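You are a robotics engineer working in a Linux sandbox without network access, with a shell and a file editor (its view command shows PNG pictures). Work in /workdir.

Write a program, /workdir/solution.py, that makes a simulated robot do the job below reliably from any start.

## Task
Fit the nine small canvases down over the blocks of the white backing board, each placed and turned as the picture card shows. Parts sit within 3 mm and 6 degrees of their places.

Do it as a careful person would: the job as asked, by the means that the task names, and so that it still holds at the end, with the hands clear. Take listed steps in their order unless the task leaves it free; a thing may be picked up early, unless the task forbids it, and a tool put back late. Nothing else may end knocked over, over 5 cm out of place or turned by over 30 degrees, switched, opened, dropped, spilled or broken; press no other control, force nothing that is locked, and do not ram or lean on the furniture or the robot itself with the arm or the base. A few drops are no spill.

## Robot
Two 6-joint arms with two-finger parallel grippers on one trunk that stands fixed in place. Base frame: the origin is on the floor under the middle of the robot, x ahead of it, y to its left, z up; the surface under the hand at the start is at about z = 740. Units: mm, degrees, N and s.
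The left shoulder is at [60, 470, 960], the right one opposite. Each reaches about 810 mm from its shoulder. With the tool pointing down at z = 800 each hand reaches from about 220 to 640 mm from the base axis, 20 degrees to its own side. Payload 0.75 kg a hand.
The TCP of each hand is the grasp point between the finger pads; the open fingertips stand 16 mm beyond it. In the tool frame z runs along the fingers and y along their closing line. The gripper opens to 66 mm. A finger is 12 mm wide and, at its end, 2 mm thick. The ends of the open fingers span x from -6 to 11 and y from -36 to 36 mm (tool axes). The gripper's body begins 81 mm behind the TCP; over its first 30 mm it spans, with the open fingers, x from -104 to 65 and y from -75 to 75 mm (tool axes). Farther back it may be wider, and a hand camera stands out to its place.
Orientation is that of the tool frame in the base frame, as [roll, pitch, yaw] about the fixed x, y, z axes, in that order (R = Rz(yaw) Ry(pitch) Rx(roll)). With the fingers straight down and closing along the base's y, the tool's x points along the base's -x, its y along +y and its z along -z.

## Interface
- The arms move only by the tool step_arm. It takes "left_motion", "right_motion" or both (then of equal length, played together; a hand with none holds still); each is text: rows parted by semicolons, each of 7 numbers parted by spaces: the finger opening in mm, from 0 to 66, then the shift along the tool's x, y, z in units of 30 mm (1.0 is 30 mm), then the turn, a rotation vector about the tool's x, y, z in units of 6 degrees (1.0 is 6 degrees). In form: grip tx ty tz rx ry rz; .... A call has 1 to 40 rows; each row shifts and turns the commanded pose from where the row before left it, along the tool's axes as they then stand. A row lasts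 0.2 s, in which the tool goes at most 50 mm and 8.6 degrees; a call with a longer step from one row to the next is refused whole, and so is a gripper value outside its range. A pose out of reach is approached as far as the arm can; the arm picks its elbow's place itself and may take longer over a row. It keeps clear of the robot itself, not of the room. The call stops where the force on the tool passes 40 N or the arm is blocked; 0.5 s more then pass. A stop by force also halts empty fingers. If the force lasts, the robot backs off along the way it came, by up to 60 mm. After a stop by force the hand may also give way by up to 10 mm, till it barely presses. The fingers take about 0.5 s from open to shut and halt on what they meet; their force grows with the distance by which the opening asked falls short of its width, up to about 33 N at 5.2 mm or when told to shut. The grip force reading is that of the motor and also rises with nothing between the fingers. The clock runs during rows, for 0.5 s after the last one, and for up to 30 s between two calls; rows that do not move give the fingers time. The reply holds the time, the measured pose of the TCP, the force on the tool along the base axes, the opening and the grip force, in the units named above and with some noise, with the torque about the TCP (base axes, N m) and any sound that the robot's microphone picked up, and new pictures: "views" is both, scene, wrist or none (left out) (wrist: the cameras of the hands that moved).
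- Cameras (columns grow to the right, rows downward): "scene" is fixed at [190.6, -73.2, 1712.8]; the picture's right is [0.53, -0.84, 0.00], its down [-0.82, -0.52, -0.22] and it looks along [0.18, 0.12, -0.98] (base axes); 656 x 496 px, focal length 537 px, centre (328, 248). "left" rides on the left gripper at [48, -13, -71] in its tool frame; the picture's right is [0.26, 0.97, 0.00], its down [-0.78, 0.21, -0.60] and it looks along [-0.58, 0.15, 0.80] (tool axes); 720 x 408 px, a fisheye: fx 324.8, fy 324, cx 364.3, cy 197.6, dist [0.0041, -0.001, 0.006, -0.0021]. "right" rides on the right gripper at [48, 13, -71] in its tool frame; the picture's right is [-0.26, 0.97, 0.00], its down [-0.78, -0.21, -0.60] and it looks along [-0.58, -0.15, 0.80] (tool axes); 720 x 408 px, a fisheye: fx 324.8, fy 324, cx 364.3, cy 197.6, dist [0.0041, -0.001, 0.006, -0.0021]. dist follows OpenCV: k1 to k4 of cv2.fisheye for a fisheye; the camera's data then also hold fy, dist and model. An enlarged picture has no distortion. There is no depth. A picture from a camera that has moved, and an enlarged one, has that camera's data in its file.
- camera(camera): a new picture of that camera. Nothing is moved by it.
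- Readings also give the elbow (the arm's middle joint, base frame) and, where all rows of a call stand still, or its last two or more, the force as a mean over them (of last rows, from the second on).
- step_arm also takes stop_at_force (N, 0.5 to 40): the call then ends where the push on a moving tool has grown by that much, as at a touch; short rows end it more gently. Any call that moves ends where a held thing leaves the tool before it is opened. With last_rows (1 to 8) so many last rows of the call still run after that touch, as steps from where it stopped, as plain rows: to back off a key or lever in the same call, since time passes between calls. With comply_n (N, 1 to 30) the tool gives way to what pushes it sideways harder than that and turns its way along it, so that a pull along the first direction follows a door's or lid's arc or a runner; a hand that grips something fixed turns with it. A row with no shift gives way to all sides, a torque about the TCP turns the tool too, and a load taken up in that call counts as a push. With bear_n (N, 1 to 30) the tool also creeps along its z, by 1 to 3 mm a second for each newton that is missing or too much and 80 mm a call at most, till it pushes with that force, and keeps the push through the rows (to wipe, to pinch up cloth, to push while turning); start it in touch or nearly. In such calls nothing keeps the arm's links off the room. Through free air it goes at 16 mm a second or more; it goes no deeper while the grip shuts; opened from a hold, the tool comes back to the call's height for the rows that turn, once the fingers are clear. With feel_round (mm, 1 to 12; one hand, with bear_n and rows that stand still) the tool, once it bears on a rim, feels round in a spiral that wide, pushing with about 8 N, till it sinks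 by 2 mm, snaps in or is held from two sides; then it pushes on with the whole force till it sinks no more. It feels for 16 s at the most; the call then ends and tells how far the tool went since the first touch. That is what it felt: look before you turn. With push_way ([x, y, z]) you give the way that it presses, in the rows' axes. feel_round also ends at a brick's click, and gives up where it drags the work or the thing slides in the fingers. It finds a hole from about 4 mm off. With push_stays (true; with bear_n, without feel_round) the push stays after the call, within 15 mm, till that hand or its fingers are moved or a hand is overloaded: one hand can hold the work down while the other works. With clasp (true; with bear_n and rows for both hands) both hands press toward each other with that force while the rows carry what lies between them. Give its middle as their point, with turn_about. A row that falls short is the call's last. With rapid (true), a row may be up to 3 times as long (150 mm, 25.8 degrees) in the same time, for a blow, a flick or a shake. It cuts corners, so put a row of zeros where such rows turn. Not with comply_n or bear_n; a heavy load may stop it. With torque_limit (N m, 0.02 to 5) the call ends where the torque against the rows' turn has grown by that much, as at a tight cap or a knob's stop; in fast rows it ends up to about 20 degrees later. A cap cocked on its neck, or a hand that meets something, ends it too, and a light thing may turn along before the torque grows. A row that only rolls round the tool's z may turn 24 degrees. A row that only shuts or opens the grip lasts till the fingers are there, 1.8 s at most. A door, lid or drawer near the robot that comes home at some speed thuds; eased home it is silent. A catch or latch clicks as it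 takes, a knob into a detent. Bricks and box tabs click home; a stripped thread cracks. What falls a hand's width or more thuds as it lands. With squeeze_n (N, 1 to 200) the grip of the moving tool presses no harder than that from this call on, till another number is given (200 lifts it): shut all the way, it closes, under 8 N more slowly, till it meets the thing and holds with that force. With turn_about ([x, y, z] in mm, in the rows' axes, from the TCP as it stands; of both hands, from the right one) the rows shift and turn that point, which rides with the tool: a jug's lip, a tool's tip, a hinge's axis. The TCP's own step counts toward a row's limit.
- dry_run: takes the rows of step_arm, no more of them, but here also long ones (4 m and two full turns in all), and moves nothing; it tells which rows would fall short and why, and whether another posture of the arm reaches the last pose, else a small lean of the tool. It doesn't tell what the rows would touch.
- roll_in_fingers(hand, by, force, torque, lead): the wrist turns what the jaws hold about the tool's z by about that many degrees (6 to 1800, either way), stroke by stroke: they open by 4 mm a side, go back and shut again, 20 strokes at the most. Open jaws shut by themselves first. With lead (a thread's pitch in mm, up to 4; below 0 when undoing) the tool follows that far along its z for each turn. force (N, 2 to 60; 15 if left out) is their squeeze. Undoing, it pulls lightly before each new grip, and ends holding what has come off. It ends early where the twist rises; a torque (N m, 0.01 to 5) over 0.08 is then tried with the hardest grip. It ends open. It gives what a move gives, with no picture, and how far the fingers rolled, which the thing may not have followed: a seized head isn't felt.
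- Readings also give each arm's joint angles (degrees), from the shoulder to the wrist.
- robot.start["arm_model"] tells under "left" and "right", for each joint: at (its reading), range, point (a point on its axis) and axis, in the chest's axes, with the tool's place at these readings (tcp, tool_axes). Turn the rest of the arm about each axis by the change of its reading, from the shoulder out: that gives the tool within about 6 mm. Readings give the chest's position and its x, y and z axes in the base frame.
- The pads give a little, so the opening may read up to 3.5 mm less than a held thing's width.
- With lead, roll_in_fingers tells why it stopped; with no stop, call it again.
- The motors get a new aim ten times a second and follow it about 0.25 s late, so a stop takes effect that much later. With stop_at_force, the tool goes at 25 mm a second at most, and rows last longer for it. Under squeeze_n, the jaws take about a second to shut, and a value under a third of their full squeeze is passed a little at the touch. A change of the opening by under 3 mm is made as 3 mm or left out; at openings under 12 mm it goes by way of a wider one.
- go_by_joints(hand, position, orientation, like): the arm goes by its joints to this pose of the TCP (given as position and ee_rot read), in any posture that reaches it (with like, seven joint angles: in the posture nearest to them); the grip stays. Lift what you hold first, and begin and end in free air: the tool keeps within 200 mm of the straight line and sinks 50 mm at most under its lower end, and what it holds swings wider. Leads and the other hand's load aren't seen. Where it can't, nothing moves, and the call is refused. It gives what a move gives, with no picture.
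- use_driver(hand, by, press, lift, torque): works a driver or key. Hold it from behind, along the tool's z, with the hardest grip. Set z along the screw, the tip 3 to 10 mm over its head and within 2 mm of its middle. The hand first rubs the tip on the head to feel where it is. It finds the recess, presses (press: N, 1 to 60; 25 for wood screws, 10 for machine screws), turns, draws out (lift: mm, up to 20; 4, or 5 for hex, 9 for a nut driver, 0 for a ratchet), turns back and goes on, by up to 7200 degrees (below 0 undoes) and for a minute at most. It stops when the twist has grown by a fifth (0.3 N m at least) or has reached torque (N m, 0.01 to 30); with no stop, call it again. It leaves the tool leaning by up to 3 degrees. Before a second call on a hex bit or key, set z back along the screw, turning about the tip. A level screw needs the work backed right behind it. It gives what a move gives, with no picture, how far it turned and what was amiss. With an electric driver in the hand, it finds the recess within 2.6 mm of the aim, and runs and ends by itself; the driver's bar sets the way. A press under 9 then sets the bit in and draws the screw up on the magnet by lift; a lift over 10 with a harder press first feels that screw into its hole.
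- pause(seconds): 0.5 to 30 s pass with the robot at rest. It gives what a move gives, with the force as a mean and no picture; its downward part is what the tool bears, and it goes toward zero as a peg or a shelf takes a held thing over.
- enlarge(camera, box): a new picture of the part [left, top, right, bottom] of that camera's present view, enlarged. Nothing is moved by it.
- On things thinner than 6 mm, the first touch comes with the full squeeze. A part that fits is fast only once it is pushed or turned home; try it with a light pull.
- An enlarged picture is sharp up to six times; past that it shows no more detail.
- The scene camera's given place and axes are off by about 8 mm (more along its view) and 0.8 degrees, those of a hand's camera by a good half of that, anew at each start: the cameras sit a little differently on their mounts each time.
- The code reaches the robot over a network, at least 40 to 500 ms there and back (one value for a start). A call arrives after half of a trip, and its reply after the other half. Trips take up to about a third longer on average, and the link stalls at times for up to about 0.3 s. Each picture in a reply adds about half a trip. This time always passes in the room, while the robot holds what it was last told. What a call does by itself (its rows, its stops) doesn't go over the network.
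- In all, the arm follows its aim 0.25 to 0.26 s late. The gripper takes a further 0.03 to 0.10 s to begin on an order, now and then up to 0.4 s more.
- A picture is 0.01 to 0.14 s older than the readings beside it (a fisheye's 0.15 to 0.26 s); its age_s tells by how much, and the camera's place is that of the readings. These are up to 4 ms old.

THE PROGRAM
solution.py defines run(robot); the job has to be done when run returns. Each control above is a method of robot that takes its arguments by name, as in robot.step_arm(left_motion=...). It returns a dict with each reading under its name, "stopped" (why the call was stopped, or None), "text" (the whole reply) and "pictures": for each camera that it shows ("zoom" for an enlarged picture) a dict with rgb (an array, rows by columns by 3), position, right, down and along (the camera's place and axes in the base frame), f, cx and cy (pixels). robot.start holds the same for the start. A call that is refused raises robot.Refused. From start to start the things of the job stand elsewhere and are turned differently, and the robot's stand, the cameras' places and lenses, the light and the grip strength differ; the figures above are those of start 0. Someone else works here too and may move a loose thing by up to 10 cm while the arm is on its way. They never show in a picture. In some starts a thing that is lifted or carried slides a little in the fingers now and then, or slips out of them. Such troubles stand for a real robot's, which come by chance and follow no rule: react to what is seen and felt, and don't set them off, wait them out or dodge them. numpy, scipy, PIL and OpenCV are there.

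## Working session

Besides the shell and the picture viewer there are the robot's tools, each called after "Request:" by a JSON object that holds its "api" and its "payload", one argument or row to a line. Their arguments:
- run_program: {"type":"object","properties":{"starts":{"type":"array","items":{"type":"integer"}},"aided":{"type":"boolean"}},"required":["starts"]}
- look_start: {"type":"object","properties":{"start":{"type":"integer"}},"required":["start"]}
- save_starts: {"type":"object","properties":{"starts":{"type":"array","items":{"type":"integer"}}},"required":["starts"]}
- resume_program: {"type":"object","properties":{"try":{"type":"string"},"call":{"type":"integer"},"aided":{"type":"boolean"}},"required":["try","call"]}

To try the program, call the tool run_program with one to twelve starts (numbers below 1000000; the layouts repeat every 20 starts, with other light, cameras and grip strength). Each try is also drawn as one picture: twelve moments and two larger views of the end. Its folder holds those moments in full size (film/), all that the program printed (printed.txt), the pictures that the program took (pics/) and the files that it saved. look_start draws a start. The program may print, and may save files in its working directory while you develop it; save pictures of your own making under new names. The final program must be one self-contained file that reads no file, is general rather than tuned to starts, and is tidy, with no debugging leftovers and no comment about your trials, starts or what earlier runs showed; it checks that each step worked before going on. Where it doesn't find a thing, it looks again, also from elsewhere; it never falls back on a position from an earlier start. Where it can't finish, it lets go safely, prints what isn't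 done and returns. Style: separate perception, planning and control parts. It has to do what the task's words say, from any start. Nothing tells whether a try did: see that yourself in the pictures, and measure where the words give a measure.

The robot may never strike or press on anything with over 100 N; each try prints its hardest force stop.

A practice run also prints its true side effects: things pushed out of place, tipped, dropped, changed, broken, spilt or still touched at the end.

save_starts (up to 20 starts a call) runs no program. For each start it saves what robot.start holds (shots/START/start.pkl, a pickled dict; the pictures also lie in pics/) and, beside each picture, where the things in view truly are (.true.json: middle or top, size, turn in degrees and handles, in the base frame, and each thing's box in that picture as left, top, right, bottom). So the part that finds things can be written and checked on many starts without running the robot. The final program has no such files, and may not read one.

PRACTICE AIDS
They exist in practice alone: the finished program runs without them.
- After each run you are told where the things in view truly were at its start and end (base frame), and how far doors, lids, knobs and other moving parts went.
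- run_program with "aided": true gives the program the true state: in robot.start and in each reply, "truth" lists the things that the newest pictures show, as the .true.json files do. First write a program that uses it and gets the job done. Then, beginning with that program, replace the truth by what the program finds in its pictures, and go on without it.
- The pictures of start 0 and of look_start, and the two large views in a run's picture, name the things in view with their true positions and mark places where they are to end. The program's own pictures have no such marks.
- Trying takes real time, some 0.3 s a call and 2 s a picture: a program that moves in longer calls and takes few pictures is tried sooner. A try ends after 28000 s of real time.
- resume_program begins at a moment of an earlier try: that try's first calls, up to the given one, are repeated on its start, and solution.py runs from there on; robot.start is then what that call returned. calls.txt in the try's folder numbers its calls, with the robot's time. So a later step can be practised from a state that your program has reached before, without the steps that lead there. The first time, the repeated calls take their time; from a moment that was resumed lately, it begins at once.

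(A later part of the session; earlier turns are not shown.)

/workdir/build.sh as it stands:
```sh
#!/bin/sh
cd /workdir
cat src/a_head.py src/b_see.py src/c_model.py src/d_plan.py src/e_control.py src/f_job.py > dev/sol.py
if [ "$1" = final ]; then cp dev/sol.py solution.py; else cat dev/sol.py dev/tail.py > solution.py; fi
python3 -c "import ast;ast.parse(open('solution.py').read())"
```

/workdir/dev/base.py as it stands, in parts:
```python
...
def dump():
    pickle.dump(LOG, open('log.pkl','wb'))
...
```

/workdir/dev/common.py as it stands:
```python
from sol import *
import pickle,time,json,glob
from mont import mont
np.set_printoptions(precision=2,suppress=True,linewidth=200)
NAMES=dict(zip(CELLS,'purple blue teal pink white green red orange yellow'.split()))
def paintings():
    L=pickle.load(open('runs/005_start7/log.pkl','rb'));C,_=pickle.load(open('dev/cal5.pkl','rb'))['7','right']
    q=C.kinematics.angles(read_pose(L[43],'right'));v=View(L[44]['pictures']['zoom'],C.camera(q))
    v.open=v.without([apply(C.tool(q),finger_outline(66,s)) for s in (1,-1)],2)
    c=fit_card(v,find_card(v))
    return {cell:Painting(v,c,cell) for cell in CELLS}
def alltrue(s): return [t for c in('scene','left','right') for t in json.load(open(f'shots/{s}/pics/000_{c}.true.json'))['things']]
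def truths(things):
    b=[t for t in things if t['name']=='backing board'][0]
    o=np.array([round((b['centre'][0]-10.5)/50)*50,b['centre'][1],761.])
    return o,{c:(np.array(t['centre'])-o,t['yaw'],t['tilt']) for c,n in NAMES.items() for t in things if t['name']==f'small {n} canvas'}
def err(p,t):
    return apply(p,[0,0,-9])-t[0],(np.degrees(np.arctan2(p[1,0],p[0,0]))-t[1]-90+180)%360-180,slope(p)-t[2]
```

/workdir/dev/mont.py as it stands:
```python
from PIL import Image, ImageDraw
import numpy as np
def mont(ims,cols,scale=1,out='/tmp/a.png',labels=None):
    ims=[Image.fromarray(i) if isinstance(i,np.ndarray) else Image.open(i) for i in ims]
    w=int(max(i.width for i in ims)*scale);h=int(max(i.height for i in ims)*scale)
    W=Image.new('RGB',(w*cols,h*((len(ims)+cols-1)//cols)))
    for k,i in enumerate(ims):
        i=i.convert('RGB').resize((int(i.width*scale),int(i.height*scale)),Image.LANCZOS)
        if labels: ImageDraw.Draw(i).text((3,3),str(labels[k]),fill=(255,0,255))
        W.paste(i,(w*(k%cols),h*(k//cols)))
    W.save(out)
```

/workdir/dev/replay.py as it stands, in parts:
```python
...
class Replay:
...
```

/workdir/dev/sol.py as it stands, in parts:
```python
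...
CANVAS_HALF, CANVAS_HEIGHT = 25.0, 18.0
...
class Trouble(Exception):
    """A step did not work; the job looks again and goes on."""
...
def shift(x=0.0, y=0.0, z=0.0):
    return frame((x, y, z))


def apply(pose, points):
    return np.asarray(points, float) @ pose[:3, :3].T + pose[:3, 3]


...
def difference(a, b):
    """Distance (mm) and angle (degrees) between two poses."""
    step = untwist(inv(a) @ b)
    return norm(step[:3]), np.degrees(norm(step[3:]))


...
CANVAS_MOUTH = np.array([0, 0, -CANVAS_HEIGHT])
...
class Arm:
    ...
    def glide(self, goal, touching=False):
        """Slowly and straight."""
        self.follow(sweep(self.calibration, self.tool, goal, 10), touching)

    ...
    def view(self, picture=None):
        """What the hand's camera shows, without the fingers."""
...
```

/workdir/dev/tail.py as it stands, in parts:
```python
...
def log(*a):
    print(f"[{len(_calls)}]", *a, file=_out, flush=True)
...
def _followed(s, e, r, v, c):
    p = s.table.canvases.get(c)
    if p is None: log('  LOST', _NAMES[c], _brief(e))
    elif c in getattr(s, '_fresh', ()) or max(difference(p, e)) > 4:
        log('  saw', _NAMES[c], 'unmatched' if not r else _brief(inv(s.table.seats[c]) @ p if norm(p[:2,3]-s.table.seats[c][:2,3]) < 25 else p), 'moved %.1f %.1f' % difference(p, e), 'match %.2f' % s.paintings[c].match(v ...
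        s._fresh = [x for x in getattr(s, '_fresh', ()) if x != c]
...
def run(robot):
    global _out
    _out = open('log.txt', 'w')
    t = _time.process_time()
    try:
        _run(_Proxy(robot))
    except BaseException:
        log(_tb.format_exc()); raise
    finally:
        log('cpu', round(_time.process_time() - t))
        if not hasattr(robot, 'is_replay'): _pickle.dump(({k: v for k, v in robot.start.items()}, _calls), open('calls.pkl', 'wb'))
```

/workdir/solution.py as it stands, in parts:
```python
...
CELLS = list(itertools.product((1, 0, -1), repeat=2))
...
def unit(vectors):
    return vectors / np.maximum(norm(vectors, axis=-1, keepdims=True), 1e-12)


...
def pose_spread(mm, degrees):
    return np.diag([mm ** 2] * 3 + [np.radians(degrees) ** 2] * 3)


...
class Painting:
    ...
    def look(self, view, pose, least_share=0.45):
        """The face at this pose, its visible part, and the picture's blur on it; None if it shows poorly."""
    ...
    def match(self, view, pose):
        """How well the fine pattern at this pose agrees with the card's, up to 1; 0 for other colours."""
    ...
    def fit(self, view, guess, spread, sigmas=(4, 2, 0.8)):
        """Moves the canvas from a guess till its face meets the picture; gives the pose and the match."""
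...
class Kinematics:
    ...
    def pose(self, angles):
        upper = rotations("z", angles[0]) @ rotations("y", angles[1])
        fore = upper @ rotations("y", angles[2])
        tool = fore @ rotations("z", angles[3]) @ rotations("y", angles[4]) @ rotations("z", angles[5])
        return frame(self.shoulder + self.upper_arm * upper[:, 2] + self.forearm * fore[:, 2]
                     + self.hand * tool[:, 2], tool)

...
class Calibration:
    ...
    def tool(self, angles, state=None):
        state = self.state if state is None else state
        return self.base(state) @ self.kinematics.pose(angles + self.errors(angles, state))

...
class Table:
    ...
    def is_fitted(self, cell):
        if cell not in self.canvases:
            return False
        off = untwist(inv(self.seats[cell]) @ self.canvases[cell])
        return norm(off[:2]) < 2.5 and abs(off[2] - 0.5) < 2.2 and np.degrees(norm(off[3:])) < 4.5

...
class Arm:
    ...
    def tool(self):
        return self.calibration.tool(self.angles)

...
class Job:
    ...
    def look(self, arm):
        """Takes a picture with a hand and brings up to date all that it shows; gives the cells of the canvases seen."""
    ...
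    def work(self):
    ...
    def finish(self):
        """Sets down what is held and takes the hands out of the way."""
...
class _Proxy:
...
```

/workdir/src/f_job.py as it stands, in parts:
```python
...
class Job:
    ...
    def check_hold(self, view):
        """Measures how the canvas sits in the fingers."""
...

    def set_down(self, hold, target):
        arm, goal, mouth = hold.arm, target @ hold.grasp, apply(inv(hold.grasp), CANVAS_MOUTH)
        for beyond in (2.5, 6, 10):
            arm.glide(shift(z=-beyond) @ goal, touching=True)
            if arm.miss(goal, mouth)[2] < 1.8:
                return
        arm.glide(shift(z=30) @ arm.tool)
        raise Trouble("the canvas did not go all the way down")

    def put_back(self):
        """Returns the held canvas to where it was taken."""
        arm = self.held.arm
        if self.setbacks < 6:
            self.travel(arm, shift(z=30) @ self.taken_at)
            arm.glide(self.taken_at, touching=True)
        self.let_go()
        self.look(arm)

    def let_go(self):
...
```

View /workdir/runs/013_start6/film.png

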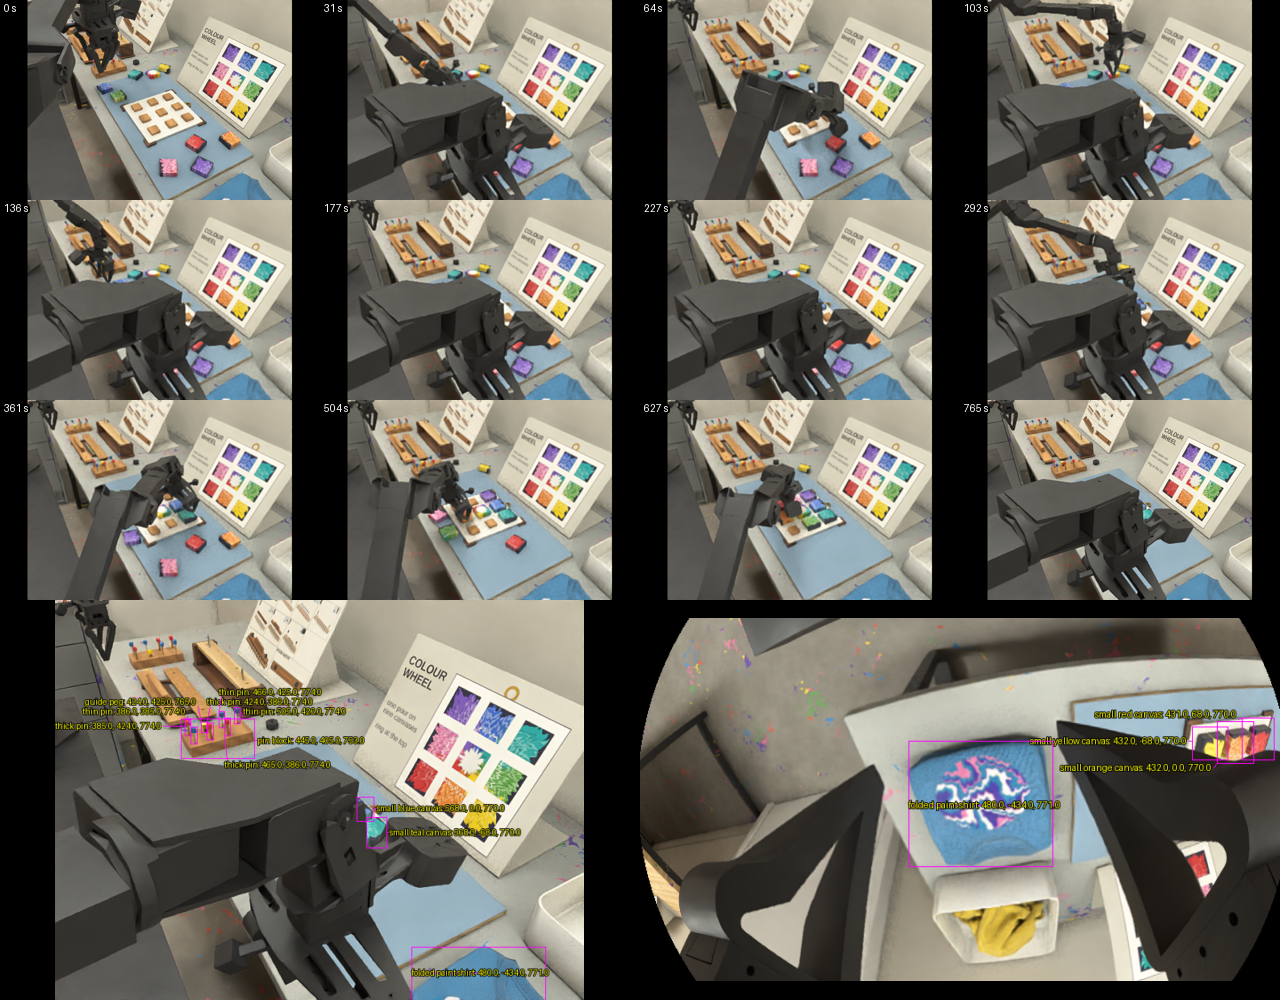

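```bash
cd /workdir; cat > dev/ins.py <<'E'
import sys,glob,re,collections
for d in sorted(glob.glob(f'/workdir/runs/{sys.argv[1]}*')):
    out=[];cur=None
    for l in open(d+'/log.txt'):
        if 'EASE' in l: cur=[l.split()[-1][:3],0,0];out.append(cur);k=1
        elif 'DOWN' in l:
            k=2
            if 'REST' in l: cur=['rest',0,0];out.append(cur)
        elif 'touch aim' in l and cur: cur[k]+=1
        elif 'TROUBLE' in l: out.append(['!'+' '.join(l.split()[2:])[11:34]]);cur=None
        elif 'cpu' in l: out.append([l.strip()])
    print(d.split('/')[-1],' '.join(''.join(map(str,c)) for c in out))
E
python3 dev/ins.py 013; grep -v 'board' runs/013_start2/log.txt | cut -c1-150 | sed -n 1,120p
```

```text
013_start1 tea11 blu21 whi11 gre11 yel11 !is not where it was see pin11 red11 ora11 rest01 pur11 [265] cpu 22
013_start13 pur12 !lies differently than p pin11 rest01 tea12 rest01 blu11 rest01 gre21 rest01 !is not where it was see ora21 whi11 yel11 red61 [349] cpu 27
013_start2 pur13 !did not go all the way  pur11 rest01 blu11 pin11 rest01 whi11 rest01 yel53 !did not go all the way  yel23 !did not go all the way  yel11 red60 !did not go over its blo red11 ora11 tea11 gre11 [343] cpu 20
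013_start4 rest01 blu11 rest01 whi11 rest01 tea31 pur11 gre11 rest01 ora11 pin11 rest01 red11 yel21 [321] cpu 21
013_start6 !is not where it was see rest01 blu11 rest01 whi11 rest01 tea31 pur11 rest01 rest01 ora11 gre21 pin11 red12 rest01 yel11 [401] cpu 50
013_start7 blu13 !did not go all the way  blu11 !m stopped: stopped in r rest01 rest01 gre11 yel11 rest01 ora11 pin11 red11 whi31 pur11 tea11 [340] cpu 39
[4] BOARD [441. -72. 761.] yaw 0.0 slope 0.0
[17] CAL left [-0.6 -0.  -0.2  1.2  1.4 -1.4] [-1.1  2.5  4.9] [0.4 0.6 1.5]
[30] CAL right [-0.1  0.1  0.1 -0.1 -0.2 -0.2] [ 0.5 -0.3 -1. ] [0.5 0.3 1. ]
[34] CARD [281.8 -29.5 104.9] [-86.6  -2.5  49.9] ring [5.2 0.  0.  0. ]
[34] SEARCH ['purple', 'blue', 'teal', 'pink', 'white', 'green', 'red', 'orange', 'yellow']
[38]  found {'blu': [-112, 276, 14], 'tea': [-34, 160, 12], 'whi': [146, 309, 10], 'gre': [15, 226, 14], 'yel': [42, 317, 10], 'pur': [67, -233, 13], 
[38] PICK right purple [  66.9 -232.8   13. ] yaw 73.4 slope 0.2 tip [ 0.   0.  -9.6] lean 32.0 roll 0.0 side -90.0 t 65.7
[40]   saw purple [  68.6 -235.4    9.3] yaw 73.5 slope 0.5 moved 4.8 0.4 match 0.97
[42]   settle 2 [-0.9 -0.1 -1.1] rot 0.4
[44]   settle 2 [ 0.3  0.8 -0.4] rot 0.2
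[49]   hold tip [ -0.2   0.3 -10.3] lean 31.7 roll 0.4 side -90.0 | was tip [ -0.    0.2 -10.8] lean 32.1 roll 0.3 side -90.1 w 49.3 match 0.95
[49]  EASE purple
[52]   settle 3 [ 0.4 -0.7 -0.5] rot 0.5
[53]   touch aim [-0.3 -0.3  5. ] at [-0.7 -0.8  6.9] rot [-0.1  0.1  0.4] [3.0, 2.1, 4.6]
[53]  DOWN purple SEAT
[54]   touch aim [ 0.   0.  -2.5] at [1.  1.1 6.2] rot [ 0.2 -0.   0.3] [-4.3, -6.4, 10.0]
[55]   touch aim [ 0.  0. -6.] at [1.1 1.4 6.1] rot [ 0.8 -0.1  0.2] [-0.8, -4.8, 13.1]
[56]   touch aim [  0.   0. -10.] at [1.3 1.6 6. ] rot [ 0.7 -0.1  0.3] [-20.1, -20.9, 15.0]
[57] TROUBLE the canvas did not go all the way down
[59]   hold tip [-0.2  0.1 -4.6] lean 31.6 roll 0.4 side -89.7 | was tip [ -0.2   0.3 -10.3] lean 31.7 roll 0.4 side -90.0 w 49.3 match 0.95
[59]  EASE purple
[64]   settle 5 [-1.5 -1.2 -2.8] rot 0.5
[65]   touch aim [-0.3 -0.3  5. ] at [-0.4  0.1  6.2] rot [-0.2  0.1 -0.1] [-12.2, -9.7, 2.8]
[65]  DOWN purple SEAT
[66]   touch aim [ 0.   0.  -2.5] at [0.  0.2 1. ] rot [ 0.3 -0.   0.1] [0.1, 0.5, 5.5]
[72]   saw purple [0.  0.1 1. ] yaw 0.1 slope 0.3 moved 0.0 0.0 match 0.89
[72] PICK left blue [-112.3  276.2   14.2] yaw -31.5 slope 1.1 tip [  0.   0. -13.] lean -0.0 roll 0.0 side 90.0 t 116.4
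[75]   saw blue [-111.5  275.3    9.8] yaw -31.4 slope 0.1 moved 4.6 0.9 match 0.99
[76]   settle 1 [ 0.6 -0.8  1.6] rot 0.3
[77]   settle 1 [ 0.1  0.5 -0.1] rot 0.7
[82]   hold tip [ -0.2   0.8 -13. ] lean -0.2 roll 0.1 side 89.6 | was tip [ -1.    0.8 -13.2] lean -0.3 roll 0.0 side 89.5 w 49.3 match 0.97
[82]  DOWN blue REST [-146.   30.    9.] yaw 90.0 slope 0.0
[83]   touch aim [ 0.   0.  -2.5] at [ 0.7 -0.7  0.2] rot [ 0.1 -0.1 -0. ] [2.9, -4.6, 12.8]
[89]   saw blue [-145.4   29.5    9.8] yaw 90.1 slope 0.1 moved 0.7 0.1 match 0.98
[89] PICK right blue [-145.4   29.5    9.8] yaw 90.1 slope 0.1 tip [  0.    0.  -11.2] lean 16.0 roll 0.0 side -90.0 t 148.9
[95]   settle 3 [ 0.4 -0.5  0.8] rot 0.1
[97]   settle 2 [-0.8 -1.3 -0.1] rot 0.4
[102]   hold tip [ -0.1   0.5 -10.7] lean 15.9 roll 0.0 side -90.0 | was tip [ -1.4   0.7 -10.9] lean 16.3 roll -0.3 side -90.1 w 49.3 match 0.97
[102]  EASE blue
[103]   settle 1 [-0.1  0.1 -0.3] rot 0.2
[104]   touch aim [-0.3 -0.3  5. ] at [-0.4 -0.3  5.4] rot [-0.  -0.  -0.1] [3.7, 1.2, 2.1]
[104]  DOWN blue SEAT
[105]   touch aim [ 0.   0.  -2.5] at [0.7 0.6 1. ] rot [-0.   0.1 -0. ] [-17.1, -12.8, 6.0]
[111]   saw blue [0.8 0.6 1. ] yaw -0.0 slope 0.1 moved 0.0 0.0 match 0.87
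[111] PICK right pink [-129.3 -172.5    9.2] yaw 67.8 slope 0.2 tip [  0.    0.  -11.2] lean 16.0 roll 0.0 side -90.0 t 186.6
[114]   settle 1 [-0.1 -0.4  0.3] rot 0.1
[115]   settle 1 [-0.6 -1.2 -0.8] rot 0.6
[120]   hold tip [ -0.   -0.7 -10.7] lean 16.1 roll -0.4 side -90.1 | was tip [  0.3  -0.8 -10.5] lean 16.1 roll -0.4 side -90.1 w 49.3 match 0.96
[120]  EASE pink
[125]   settle 5 [ 0.5  0.6 -0.1] rot 0.3
[126]   touch aim [-0.3 -0.3  5. ] at [-0.8 -0.5  5.2] rot [ 0.   0.2 -0.2] [-7.2, -8.1, 4.1]
[126]  DOWN pink SEAT
[127]   touch aim [ 0.   0.  -2.5] at [0.4 0.6 1.4] rot [ 0.   0.1 -0.2] [-15.7, -19.0, 8.0]
[133]   saw pink [0.4 0.6 1.4] yaw -0.2 slope 0.1 moved 0.0 0.0 match 0.81
[133] PICK left teal [-34.1 159.3   9.5] yaw -86.5 slope 0.2 tip [  0.   0. -13.] lean -0.0 roll 0.0 side -0.0 t 217.6
[138]   settle 2 [ 1.5 -0.3  1.7] rot 0.3
[141]   settle 3 [-0.6 -0.6  0.2] rot 0.3
[146]   hold tip [  0.9   0.1 -13.2] lean -0.0 roll -0.3 side 0.2 | was tip [  0.9  -0.8 -13.2] lean -0.2 roll -0.2 side 0.3 w 49.3 match 0.95
[146]  DOWN teal REST [-146.    0.    9.] yaw 180.0 slope 0.0
[147]   touch aim [ 0.   0.  -2.5] at [-1.   0.8  0.7] rot [0.3 0.  0.2] [-8.4, 17.9, 9.7]
[153]   saw teal [-147.1    1.     9.8] yaw -179.9 slope 0.2 moved 0.3 0.3 match 0.98
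[153] PICK left white [145.8 308.9  10.4] yaw 39.5 slope 16.2 tip [-15.    0.  -10.4] lean 24.0 roll 0.0 side 180.0 t 249.9
[155]   saw white [145.3 309.5   6.2] yaw 39.7 slope 16.0 moved 4.2 0.5 match 0.98
[155]   saw green [ 15.1 227.1   9.5] yaw -173.5 slope 0.1 moved 4.3 0.4 match 0.93
[157]   settle 2 [-1.2  0.3 -1.4] rot 0.2
[158]   settle 1 [-0.4 -0.  -0.2] rot 0.3
[163]   hold tip [-15.    0.  -10.2] lean 23.7 roll -0.8 side 179.9 | was tip [-15.2  -0.9 -10.1] lean 23.8 roll 0.0 side -179.9 w 49.3 match 0.96
[163]  EASE white
[164]   settle 1 [ 0.6 -0.7  0.7] rot 0.5
[165]   touch aim [-0.2  0.3  5. ] at [0.2 0.9 4.9] rot [ 0.2 -0.2  0.1] [-7.4, 15.1, 3.3]
[165]  DOWN white SEAT
[166]   touch aim [ 0.   0.  -2.5] at [ 1.4 -0.5 -0.8] rot [-0.  -0.4  0.3] [2.7, -5.7, 8.3]
[172]   saw white [ 1.3 -0.5 -0.8] yaw 0.3 slope 0.4 moved 0.0 0.0 match 0.89
[172] PICK left green [ 15.1 227.1   9.5] yaw -173.5 slope 0.1 tip [  0.   0. -13.] lean -0.0 roll 0.0 side -0.0 t 278.3
[175]   settle 1 [0.3 0.6 2. ] rot 0.3
[176]   settle 1 [-1.   1.  -0.9] rot 0.8
[181]   hold tip [ -0.    0.  -12.9] lean -0.3 roll -0.3 side 0.2 | was tip [ -0.6  -0.5 -13.2] lean -0.1 roll -0.4 side 0.4 w 49.3 match 0.96
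[181]  DOWN green REST [-140.  150.    9.] yaw 15.0 slope 0.0
[182]   touch aim [ 0.   0.  -2.5] at [ 1.1 -1.2  1. ] rot [-0.3 -0.3  0. ] [0.5, -0.5, 11.1]
[188]   saw green [-139.   149.2   10.1] yaw 15.0 slope 0.3 moved 0.3 0.6 match 0.98
[188] PICK left yellow [ 41.8 316.8  10.2] yaw 169.1 slope 16.4 tip [  0.   15.  -10.4] lean 24.0 roll 0.0 side 90.0 t 305.9
[190]   saw yellow [ 41.2 316.7   5.5] yaw 169.2 slope 16.3 moved 4.7 0.1 match 0.95
[191]   settle 1 [-0.5 -0.5  1.2] rot 0.1
[192]   settle 1 [-0.4 -0.2 -0.7] rot 0.1
[197]   hold tip [ -0.1  15.2 -10.7] lean 24.1 roll 0.3 side 90.1 | was tip [  0.1  15.2 -11. ] lean 24.1 roll 0.1 side 89.9 w 49.3 match 0.91
[197]  EASE yellow
[198]   settle 1 [-0.6 -0.4 -2. ] rot 0.4
[199]   touch aim [-0.2  0.4  5. ] at [ 0.4 -0.2 11.9] rot [-0.3  0.1  0. ] [1.0, -1.8, 10.6]
[200]   touch aim [-0.7  0.3  5. ] at [ 0.7 -0.1 11.7] rot [-0.6 -0.   0.2] [6.8, -4.6, 13.8]
[201]   touch aim [-1.5  0.3  5. ] at [ 0.7 -0.2 11.6] rot [-0.2 -0.3 -0.3] [-4.2, 9.3, 9.1]
[202]   touch aim [-1.1 -1.4  5. ] at [ 1.1 -1.8 12.1] rot [-0.3 -0.4 -0.1] [-13.1, 23.7, 7.6]
[203]   touch aim [1.1 1.4 5. ] at [ 0.6 -0.   7.8] rot [-0.6  0.4  0.4] [2.2, -3.9, 4.5]
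[203]  DOWN yellow SEAT
[204]   touch aim [ 0.   0.  -2.5] at [ 1.3 -0.9  2.8] rot [-0.3 -0.1 -0.1] [-8.7, 15.3, 6.1]
[205]   touch aim [ 0.  0. -6.] at [ 1.6 -1.3  2.6] rot [-0.7 -0.1  0. ] [3.9, -3.7, 14.1]
[206]   touch aim [  0.   0. -10.] at [ 1.6 -1.5  2.5] rot [-0.5 -0.1  0. ] [-18.5, 29.5, 14.4]
[207] TROUBLE the canvas did not go all the way down
[209]   hold tip [ 0.3 15.6 -8.8] lean 24.3 roll 0.4 side 90.1 | was tip [ -0.1  15.2 -10.7] lean 24.1 roll 0.3 side 90.1 w 49.3 match 0.92
[209]  EASE yellow
[213]   settle 4 [-0.2  0.1 -0.1] rot 0.1
[214]   touch aim [-0.2  0.4  5. ] at [ 0.  -1.   8.1] rot [-0.3  0.   0.2] [-2.0, 3.3, 3.6]
[215]   touch aim [-0.   0.8  5. ] at [ 0.1 -1.   7.8] rot [-0.3  0.   0.3] [-3.9, 3.1, 2.5]
[215]  DOWN yellow SEAT
[216]   touch aim [ 0.   0.  -2.5] at [ 1.  -1.5  3.8] rot [-0.6 -0.4 -0.1] [-10.0, 15.3, 6.9]
[217]   touch aim [ 0.  0. -6.] at [ 1.1 -1.7  3.7] rot [-0.6 -0.2 -0.1] [-3.5, 6.7, 9.9]
[218]   touch aim [  0.   0. -10.] at [ 1.1 -2.   3.4] rot [-0.7 -0.2 -0.1] [-14.7, 25.2, 14.3]
[219] TROUBLE the canvas did not go all the way down
[221]   hold tip [ 0.3 15.3 -8.3] lean 27.6 roll -0.3 side 89.7 | was tip [ 0.3 15.6 -8.8] lean 24.3 roll 0.4 side 90.1 w 49.3 match 0.93
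[221]  EASE yellow
[226]   settle 5 [ 0.1  0.6 -2.4] rot 0.3
[227]   touch aim [-0.2  0.4  5. ] at [ 0.5 -0.7  5.8] rot [-0.2 -0.   0.2] [-1.4, 1.4, 3.1]
[227]  DOWN yellow SEAT
[228]   touch aim [ 0.   0.  -2.5] at [ 0.1 -0.8  0.6] rot [-0.5 -0.1 -0.3] [3.1, -4.2, 6.1]
[234]   saw yellow [ 0.1 -0.6  0.6] yaw -0.3 slope 0.5 moved 0.0 0.0 match 0.72
[234] PICK right red [-100.3 -253.8   10.8] yaw 178.9 slope 0.2 tip [  0.   0. -13.] lean -0.0 roll 0.0 side 180.0 t 371.4
[240]   settle 3 [-1.1 -0.  -0.1] rot 0.5
[241]   settle 1 [-0.9  0.2 -0.3] rot 0.4
[246]   hold tip [  0.7   0.1 -13.4] lean 0.1 roll 0.1 side -179.7 | was tip [  0.5   0.1 -13. ] lean 0.1 roll 0.1 side -179.6 w 49.3 match 0.90
[246]  EASE red
[248]   settle 2 [-0.6  0.1  0.7] rot 0.3
```

```bash
cd /workdir; cat > dev/stats.py <<'E'
import sys,pickle,glob,types,numpy as np
from replay import *
from numpy.linalg import inv,norm
def collect(run):
    m=types.ModuleType('x');sys.modules['x']=m
    d=glob.glob(f'/workdir/runs/{run}*')[0]
    exec(compile(open(d+'/solution.py').read(),'solution','exec'),m.__dict__)
    m._out=open('/dev/null','w');R=Replay(run);job=m.Job(m._Proxy(R));rec=[]
    f=m.Job.follow_canvas
    def g(s,v,c):
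        e=s.table.canvases[c];P=s.paintings[c];fitted=s.table.is_fitted(c)
        dist=norm(e[:3,3]-v.pose[:3,3]);sight=P.look(v,e,0.6)
        if dist<290 and sight:
            p,mt=P.fit(v,e,m.pose_spread(4,4))
            rec.append(dict(k=R.k,kind='fitted' if fitted else 'loose',cell=c,cam=v.pose.copy(),expected=e,pose=p,match=mt,share=sight[1].mean(),seat=s.table.seats[c],board=job.arms and last[0]))
        return f(s,v,c)
    m.Job.follow_canvas=g
    last=[0];fb=m.fit_board
    def fb2(*a):
        r=fb(*a);last[0]=r and len(r.matched);return r
    m.fit_board=fb2
    ch=m.Job.check_hold
    def ch2(s,v):
        ch(s,v);h=s.held;p=h.arm.tool@inv(h.grasp);P=s.paintings[h.cell]
        rec.append(dict(k=R.k,kind='held',cell=h.cell,cam=v.pose.copy(),pose=p,match=P.match(v,p),share=P.look(v,p)[1].mean()))
    m.Job.check_hold=ch2
    try: job.work();job.finish()
    except End: print('ended early',R.k)
    pickle.dump((rec,{c:p.sharp for c,p in job.paintings.items()}),open(d+'/rec.pkl','wb'))
for r in sys.argv[1:]: collect(r)
E
(python3 dev/stats.py 013_start6 013_start4 013_start13 & python3 dev/stats.py 013_start7 013_start1/ 013_start2; wait) 2>&1 | grep -v Setback
cat > dev/t22.py <<'E'
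from common import *
R=[]
for f in sorted(glob.glob(f'runs/{sys.argv[1] if "sys" in dir() else "013"}*/rec.pkl')):
    for r in pickle.load(open(f,'rb'))[0]: r['run']=f.split('/')[1];R.append(r)
for c in CELLS:
    for kind in('held','near','far'):
        m=np.array([r['match'] for r in R if r['cell']==c and r['share']>.85 and (kind=='held')==(r['kind']=='held') and (kind=='held' or (kind=='near')==(norm(r['pose'][:3,3]-r['cam'][:3,3])<160))])
        print(f"{NAMES[c]:7}" if kind=='held' else '',kind,len(m),np.percentile(m,[0,10,50]),end=' ')
    print()
for r in R:
    if r['match']<.72 and r['share']>.85: print(r['run'],r['k'],NAMES[r['cell']],r['kind'],round(r['match'],2),round(r['share'],2),round(norm(r['pose'][:3,3]-r['cam'][:3,3])))
A=[]
for r in R:
    if r['kind']=='fitted' and r['match']>.85 and r['share']>.85 and (r['board'] or 0)>120:
        ray=r['pose'][:3,3]-r['cam'][:3,3];e=r['pose'][:3,3]-r['seat'][:3,3]
        h=unit(ray*[1,1,0]);A.append((norm(ray),e@h,e[2],norm(ray[:2]),ray[2]))
A=np.array(A)
for lo,hi in((0,130),(130,160),(160,200),(200,290)):
    B=A[(A[:,0]>lo)&(A[:,0]<=hi)];print(lo,hi,len(B),'mean',B.mean(0),'sd',B.std(0)[1:3])
E
python3 dev/t22.py
```

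```text
Traceback (most recent call last):
  File "/workdir/dev/stats.py", line 30, in <module>
    for r in sys.argv[1:]: collect(r)
                           ~~~~~~~^^^
  File "/workdir/dev/stats.py", line 8, in collect
    m._out=open('/dev/null','w');R=Replay(run);job=m.Job(m._Proxy(R));rec=[]
                                   ~~~~~~^^^^^
  File "/workdir/dev/replay.py", line 8, in __init__
    s.start,s.calls=pickle.load(open(glob.glob(f'/workdir/runs/{run}*/calls.pkl')[0],'rb'));s.k=0;s.upto=min(upto,len(s.calls))
                                     ~~~~~~~~~~~~~~~~~~~~~~~~~~~~~~~~~~~~~~~~~~~~^^^
IndexError: list index out of range
Traceback (most recent call last):
  File "/workdir/dev/stats.py", line 30, in <module>
    for r in sys.argv[1:]: collect(r)
                           ~~~~~~~^^^
  File "/workdir/dev/stats.py", line 8, in collect
    m._out=open('/dev/null','w');R=Replay(run);job=m.Job(m._Proxy(R));rec=[]
                                   ~~~~~~^^^^^
  File "/workdir/dev/replay.py", line 8, in __init__
    s.start,s.calls=pickle.load(open(glob.glob(f'/workdir/runs/{run}*/calls.pkl')[0],'rb'));s.k=0;s.upto=min(upto,len(s.calls))
                                     ~~~~~~~~~~~~~~~~~~~~~~~~~~~~~~~~~~~~~~~~~~~~^^^
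IndexError: list index out of rangeTraceback (most recent call last):
  File "/workdir/dev/t22.py", line 8, in <module>
    print(f"{NAMES[c]:7}" if kind=='held' else '',kind,len(m),np.percentile(m,[0,10,50]),end=' ')
                                                              ~~~~~~~~~~~~~^^^^^^^^^^^^^
    return _quantile_unchecked(
        a, q, axis, out, overwrite_input, method, keepdims, weights)
    return _ureduce(a,
                    func=_quantile_ureduce_func,
    ...<5 lines>...
                    overwrite_input=overwrite_input,
                    method=method)
    r = func(a, **kwargs)
    result = _quantile(arr,
                       quantiles=q,
    ...<2 lines>...
                       out=out,
                       weights=wgt)
    slices_having_nans = np.isnan(arr[-1, ...])
                                  ~~~^^^^^^^^^
IndexError: index -1 is out of bounds for axis 0 with size 0
```

```bash
cd /workdir; ls -la runs/013_start6 runs/013_start2 | cut -c24-; ls -la runs/011_start6/calls.pkl; ls runs; tail -3 runs/013_start6/log.txt
```

```text
nt    4096 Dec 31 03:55 .
nt    4096 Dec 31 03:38 ..
nt    6914 Jan  1  1970 calls.txt
nt    4096 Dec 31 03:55 film
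nt 1646646 Jan  1  1970 film.png
nt   13529 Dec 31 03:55 log.txt
nt    4096 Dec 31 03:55 pics
nt     220 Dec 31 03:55 printed.txt
nt   78594 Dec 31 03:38 solution.py



nt    4096 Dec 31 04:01 .
nt    4096 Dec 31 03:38 ..
nt    8123 Jan  1  1970 calls.txt
nt    4096 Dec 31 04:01 film
nt 1684614 Jan  1  1970 film.png
nt   14429 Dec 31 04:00 log.txt
nt    4096 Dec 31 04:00 pics
nt      75 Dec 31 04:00 printed.txt
nt   78594 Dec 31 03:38 solution.py
002_start7
003_start0
004_start0
005_start0
005_start10
005_start7
006_start10
007_start0
008_start0
009_start0
010_start0
011_start13
011_start4
011_start6
013_start1
013_start13
013_start2
013_start4
013_start6
013_start7
[390]   touch aim [ 0.   0.  -2.5] at [ 0.8 -0.   0.5] rot [ 0.  -0.   0.1] [-2.7, -2.2, 7.7]
[396]   saw yellow [ 0.8 -0.   0.5] yaw 0.1 slope 0.0 moved 0.0 0.0 match 0.92
[401] cpu 50ls: cannot access 'runs/011_start6/calls.pkl': No such file or directory
```

```bash
cd /workdir; sed -i "s/if not hasattr(robot, 'is_replay'): //" dev/tail.py; grep -v board runs/013_start2/log.txt | cut -c1-150 | sed -n 121,135p; echo; grep -B7 -A12 'TROUBLE' runs/013_start7/log.txt | cut -c1-150 | grep -v '  board' | head -48
```

```text
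[249]   touch aim [-0.2 -0.3  5. ] at [-0.1 -0.5 10.6] rot [-0.2  0.  -0.2] [4.6, 5.8, 15.9]
[250]   touch aim [0.2 0.8 5. ] at [-0.1 -0.4 10.6] rot [-0.2 -0.1 -0.2] [-10.7, -17.6, 9.5]
[251]   touch aim [0.4 1.5 5. ] at [ 0.6  0.5 10.7] rot [-0.2 -0.2 -0.3] [-12.4, -20.6, 10.7]
[252]   touch aim [ 0.6 -1.7  5. ] at [ 0.4  0.  10.7] rot [ 0.4 -0.2  0. ] [8.8, 14.5, -1.0]
[253]   touch aim [-0.8  1.6  5. ] at [ 0.5  0.9 11.2] rot [ 0.1 -0.5  0.1] [-8.1, -16.2, 9.3]
[254]   touch aim [-1.3 -2.2  5. ] at [ 0.3  0.  10.4] rot [ 0.3 -0.6 -0.1] [4.6, 8.5, -2.5]
[255] TROUBLE the canvas did not go over its block
[257]   hold tip [  0.9   0.1 -13.3] lean 1.1 roll -0.1 side -179.6 | was tip [  0.7   0.1 -13.4] lean 0.1 roll 0.1 side -179.7 w 49.3 match 0.90
[257]  EASE red
[259]   settle 2 [-0.7  0.6 -1. ] rot 0.2
[260]   touch aim [-0.2 -0.3  5. ] at [-1.4 -1.6  3.3] rot [-0.4  0.  -0. ] [-7.0, -9.6, 4.3]
[260]  DOWN red SEAT
[261]   touch aim [ 0.   0.  -2.5] at [-0.3 -0.6  0.9] rot [-0.   0.2 -0.2] [-12.2, -17.8, 6.9]
[267]   saw red [-0.3 -0.6  0.9] yaw -0.2 slope 0.2 moved 0.0 0.0 match 0.83
[267] PICK right orange [ 167.2 -184.4    8.4] yaw 9.7 slope 24.8 tip [ 0.   0.  -9.6] lean 32.0 roll 0.0 side 180.0 t 421.4

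[72]  EASE blue
[73]   settle 1 [-0.4  0.5 -0.6] rot 0.2
[74]   touch aim [-0.3  0.3  5. ] at [0.2 0.1 4.9] rot [-0.  -0.1 -0. ] [2.0, -2.0, 3.0]
[74]  DOWN blue SEAT
[75]   touch aim [ 0.   0.  -2.5] at [ 0.4 -0.8  2.1] rot [-0.3 -0.1 -0. ] [-0.6, 2.6, 8.0]
[76]   touch aim [ 0.  0. -6.] at [ 0.7 -1.1  2. ] rot [-0.5 -0.1 -0. ] [-6.1, 6.5, 9.2]
[77]   touch aim [  0.   0. -10.] at [ 1.2 -1.3  1.9] rot [-0.5 -0.2  0.1] [-11.9, 14.2, 12.7]
[78] TROUBLE the canvas did not go all the way down
[80]   hold tip [  0.1  16.3 -11. ] lean 17.3 roll -0.1 side 90.0 | was tip [  0.1  16.4 -11.1] lean 15.9 roll 0.2 side 89.7 w 49.3 match 0.96
[80]  EASE blue
[81]   settle 1 [ 0.1  0.  -1.2] rot 0.2
[82]   touch aim [-0.3  0.3  5. ] at [-0.6 -0.1  5.7] rot [0.  0.  0.1] [-6.2, 6.3, 2.6]
[82]  DOWN blue SEAT
[83]   touch aim [ 0.   0.  -2.5] at [ 0.2 -0.1  0.6] rot [-0.1  0.   0.1] [-8.6, 7.0, 5.7]
[89]   saw blue [ 0.2 -0.   0.6] yaw 0.1 slope 0.2 moved 0.0 0.0 match 0.88
[89] PICK left teal [ 82.8 173.3   9.8] yaw 28.6 slope 0.3 tip [ 0.  15.  -9.6] lean 32.0 roll 0.0 side 90.0 t 175.4
[92]   settle 1 [ 0.9 -0.6  2.3] rot 0.3
[93]   settle 1 [-1.1  0.7 -0.6] rot 0.2
[97] STOPPED stopped in row 9 (left hand): the held thing left the tool; the commanded pose is now the measured one
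[98] TROUBLE the left arm stopped: stopped in row 9 (left hand): the held thing left the tool; the commanded pose is now the measured one
[104]   FOUND teal [112.7  55.4  18.5] yaw 1.4 slope 23.2
[104] PICK left teal [112.7  55.4  18.5] yaw 1.4 slope 23.2 tip [ 0.  0. -9.] lean 38.0 roll 0.0 side 180.0 t 198.0
[106]   saw teal [113.2  55.9  18.9] yaw 1.5 slope 23.7 moved 0.8 0.6 match 0.97
[108]   settle 2 [ 0.1 -0.3 -2.8] rot 0.4
[111]   settle 3 [-0.3  0.5 -0.2] rot 0.1
[116]   hold tip [ 0.1  0.  -8.7] lean 38.0 roll -0.3 side -179.5 | was tip [ 0.7  0.5 -9.1] lean 38.0 roll -0.1 side 180.0 w 49.1 match 0.94
[116]  DOWN teal REST [-146.   30.    9.] yaw 180.0 slope 0.0
[117]   touch aim [ 0.   0.  -2.5] at [ 0.9 -0.1  0.6] rot [-0.  -0.3  0.3] [-6.5, 9.3, 8.2]
```

```bash
cd /workdir; for s in 6 1 13; do echo == $s; grep -B4 -A4 'TROUBLE' runs/013_start$s/log.txt | cut -c1-170 ; done; grep -A8 'EASE red' runs/013_start13/log.txt | cut -c1-150; grep -h 'SEARCH\|found\|BOARD' runs/013_start6/log.txt | cut -c1-150
```

```text
== 6
[58]  found {'blu': [-128, 252, 10], 'tea': [27, 286, 9], 'gre': [-100, 172, 10], 'red': [24, -182, 10], 'whi': [98, 253, 12], 'yel': [178, 279, 4], 'pur': [-14, -264, 10
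[58] PICK left blue [-128.1  251.8   10.3] yaw -170.6 slope 1.0 tip [  0.   0. -13.] lean -0.0 roll 0.0 side -0.0 t 126.7
[61]   board 108 surprise [-0.2  0.1 -0. ]
[61]   LOST blue [-128.1  251.8   10.3] yaw -170.6 slope 1.0
[61] TROUBLE the canvas is not where it was seen
[61] SEARCH ['blue']
[63]   board 434 surprise [-0.  -0.3 -0.2]
[63]   FOUND blue [-57.9 245.6  10.7] yaw -169.6 slope 0.2
[63]  found {'tea': [27, 286, 9], 'gre': [-100, 172, 11], 'red': [24, -182, 10], 'whi': [98, 253, 12], 'yel': [178, 279, 4], 'pur': [-14, -264, 10], 'pin': [-101, -219, 1
== 1
[145]   saw yellow [ 0.5 -0.6  0.7] yaw -0.1 slope 0.3 moved 0.0 0.0 match 0.91
[145] PICK right purple [ -11.4 -220.2   11.1] yaw -135.1 slope 0.6 tip [  0.   0. -13.] lean -0.0 roll 0.0 side -90.0 t 259.4
[148]   board 93 surprise [-0.3 -0.1  0.4]
[148]   LOST purple [ -11.4 -220.2   11.1] yaw -135.1 slope 0.6
[148] TROUBLE the canvas is not where it was seen
[148] SEARCH ['purple']
[152]  found {'pin': [-109, -191, 9], 'red': [143, -264, 12], 'ora': [117, -157, 10], 'tea': [69, -69, 19], 'blu': [69, -1, 20], 'whi': [0, 0, 19], 'gre': [0, -68, 19], '
[152] PICK left pink [-109.3 -190.9    9.3] yaw 105.8 slope 0.1 tip [ 15.   -0.  -11.2] lean -16.0 roll 0.0 side 180.0 t 275.5
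[155]   settle 1 [-1.1  0.8 -1.5] rot 0.5
== 13
[52]   touch aim [ 0.  0. -6.] at [1.2 1.5 0.3] rot [0.3 0.1 0.1] [14.5, 6.8, -0.1]
[58]   board 212 surprise [-0.7 -1.1 -0.1]
[58]   saw purple [1.2 1.4 0.3] yaw 0.1 slope 0.3 moved 0.0 0.0 match 0.86
[58] PICK left blue [125.6 214.4  10.8] yaw -158.3 slope 0.3 tip [ -0.  -15.  -10.4] lean -24.0 roll 0.0 side 90.0 t 115.4
[61] TROUBLE the canvas lies differently than planned for
[61] PICK right pink [ -29.9 -172.1    9.8] yaw -23.2 slope 0.5 tip [  0.    0.  -11.2] lean 16.0 roll 0.0 side 180.0 t 124.1
[64]   board 176 surprise [-1.3 -1.1  0.2]
[66]   settle 2 [-0.1 -0.8 -0.6] rot 0.5
[67]   settle 1 [-0.2 -1.2 -0.5] rot 0.7
--
[249]   board 174 surprise [-0.1  0.   0.6]
[249]   saw yellow [-140.2  148.9    9.5] yaw -150.1 slope 0.3 moved 0.3 0.1 match 0.95
[249] PICK right red [-120.1 -201.6    9.2] yaw 143.2 slope 1.4 tip [  0.   0. -13.] lean -0.0 roll 0.0 side -0.0 t 469.3
[252]   LOST red [-120.1 -201.6    9.2] yaw 143.2 slope 1.4
[252] TROUBLE the canvas is not where it was seen
[252] SEARCH ['red']
[256]  found {'ora': [158, -228, 9], 'pur': [69, 69, 18], 'pin': [0, 68, 19], 'tea': [68, -68, 19], 'blu': [68, 0, 19], 'whi': [-147, 30, 8], 'gre': [1, -68, 19], 'yel': 
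[256] PICK right orange [ 158.1 -228.5    8.9] yaw -43.9 slope 0.7 tip [  0.    0.  -12.1] lean 8.0 roll 0.0 side -90.0 t 484.9
[259]   settle 1 [-1.3  0.1 -2. ] rot 0.3
[329]  EASE red
[331]   settle 2 [ 0.4 -0.1 -0.4] rot 0.3
[332]   touch aim [-0.3 -0.3  5. ] at [0.5 1.  9.6] rot [ 0.1 -0.1  0.1] [-2.6, -3.2, 11.1]
[333]   touch aim [-0.3 -0.7  5. ] at [0.5 1.1 9.6] rot [ 0.3  0.1 -0.1] [7.5, 10.3, 6.2]
[334]   touch aim [-0.6 -1.4  5. ] at [0.2 1.1 9.7] rot [ 0.5 -0.3 -0.1] [12.8, 15.9, -1.7]
[335]   touch aim [ 1.5 -1.   5. ] at [ 1.4  1.1 10.3] rot [ 0.3 -0.2 -0.3] [-14.1, -14.9, 8.0]
[336]   touch aim [-1.5  1.   5. ] at [0.7 1.3 9.7] rot [ 0.4 -0.3 -0.2] [-9.2, -13.2, 7.4]
[337]   touch aim [-1.2 -2.2  5. ] at [-1.3 -0.5  6.9] rot [ 0.6 -0.4 -0.1] [12.9, 17.2, -4.8]
[337]  DOWN red SEAT
[6] BOARD [492.   3. 761.] yaw 0.0 slope 0.0
[36] SEARCH ['purple', 'blue', 'teal', 'pink', 'white', 'green', 'red', 'orange', 'yellow']
[58]  found {'blu': [-128, 252, 10], 'tea': [27, 286, 9], 'gre': [-100, 172, 10], 'red': [24, -182, 10], 'whi': [98, 253, 12], 'yel': [178, 279, 4], '
[61] SEARCH ['blue']
[63]  found {'tea': [27, 286, 9], 'gre': [-100, 172, 11], 'red': [24, -182, 10], 'whi': [98, 253, 12], 'yel': [178, 279, 4], 'pur': [-14, -264, 10], '
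```

```bash
cd /workdir && python3 - <<'E'
def sub(path, old, new):
    s=open(path).read(); assert s.count(old)==1,(path,old,s.count(old)); open(path,'w').write(s.replace(old,new))
P='src/f_job.py'
s=open(P).read()
a=s.index('    def set_down'); b=s.index('    def put_back')
s=s[:a]+'''    def set_down(self, hold, target):
        """Lowers the canvas till it rests; where it seems to stop short, it may have slid in the fingers."""
        arm = hold.arm

        def is_down():
            off = inv(target) @ arm.tool @ inv(hold.grasp)
            return apply(off, CANVAS_MOUTH)[2] + CANVAS_HEIGHT < 2.4

        for beyond in (2.5, 7):
            arm.glide(shift(z=-beyond) @ target @ hold.grasp, touching=True)
            if not is_down():
                self.check_hold(arm.view())
            if is_down():
                return
        arm.glide(shift(z=30) @ arm.tool)
        raise Trouble("the canvas did not go all the way down")

'''+s[b:]
open(P,'w').write(s)
sub('dev/tail.py',"max(difference(p, e)) > 4:","max(difference(p, e)) > 6:")
E
./build.sh
```

```text
(no output)
```

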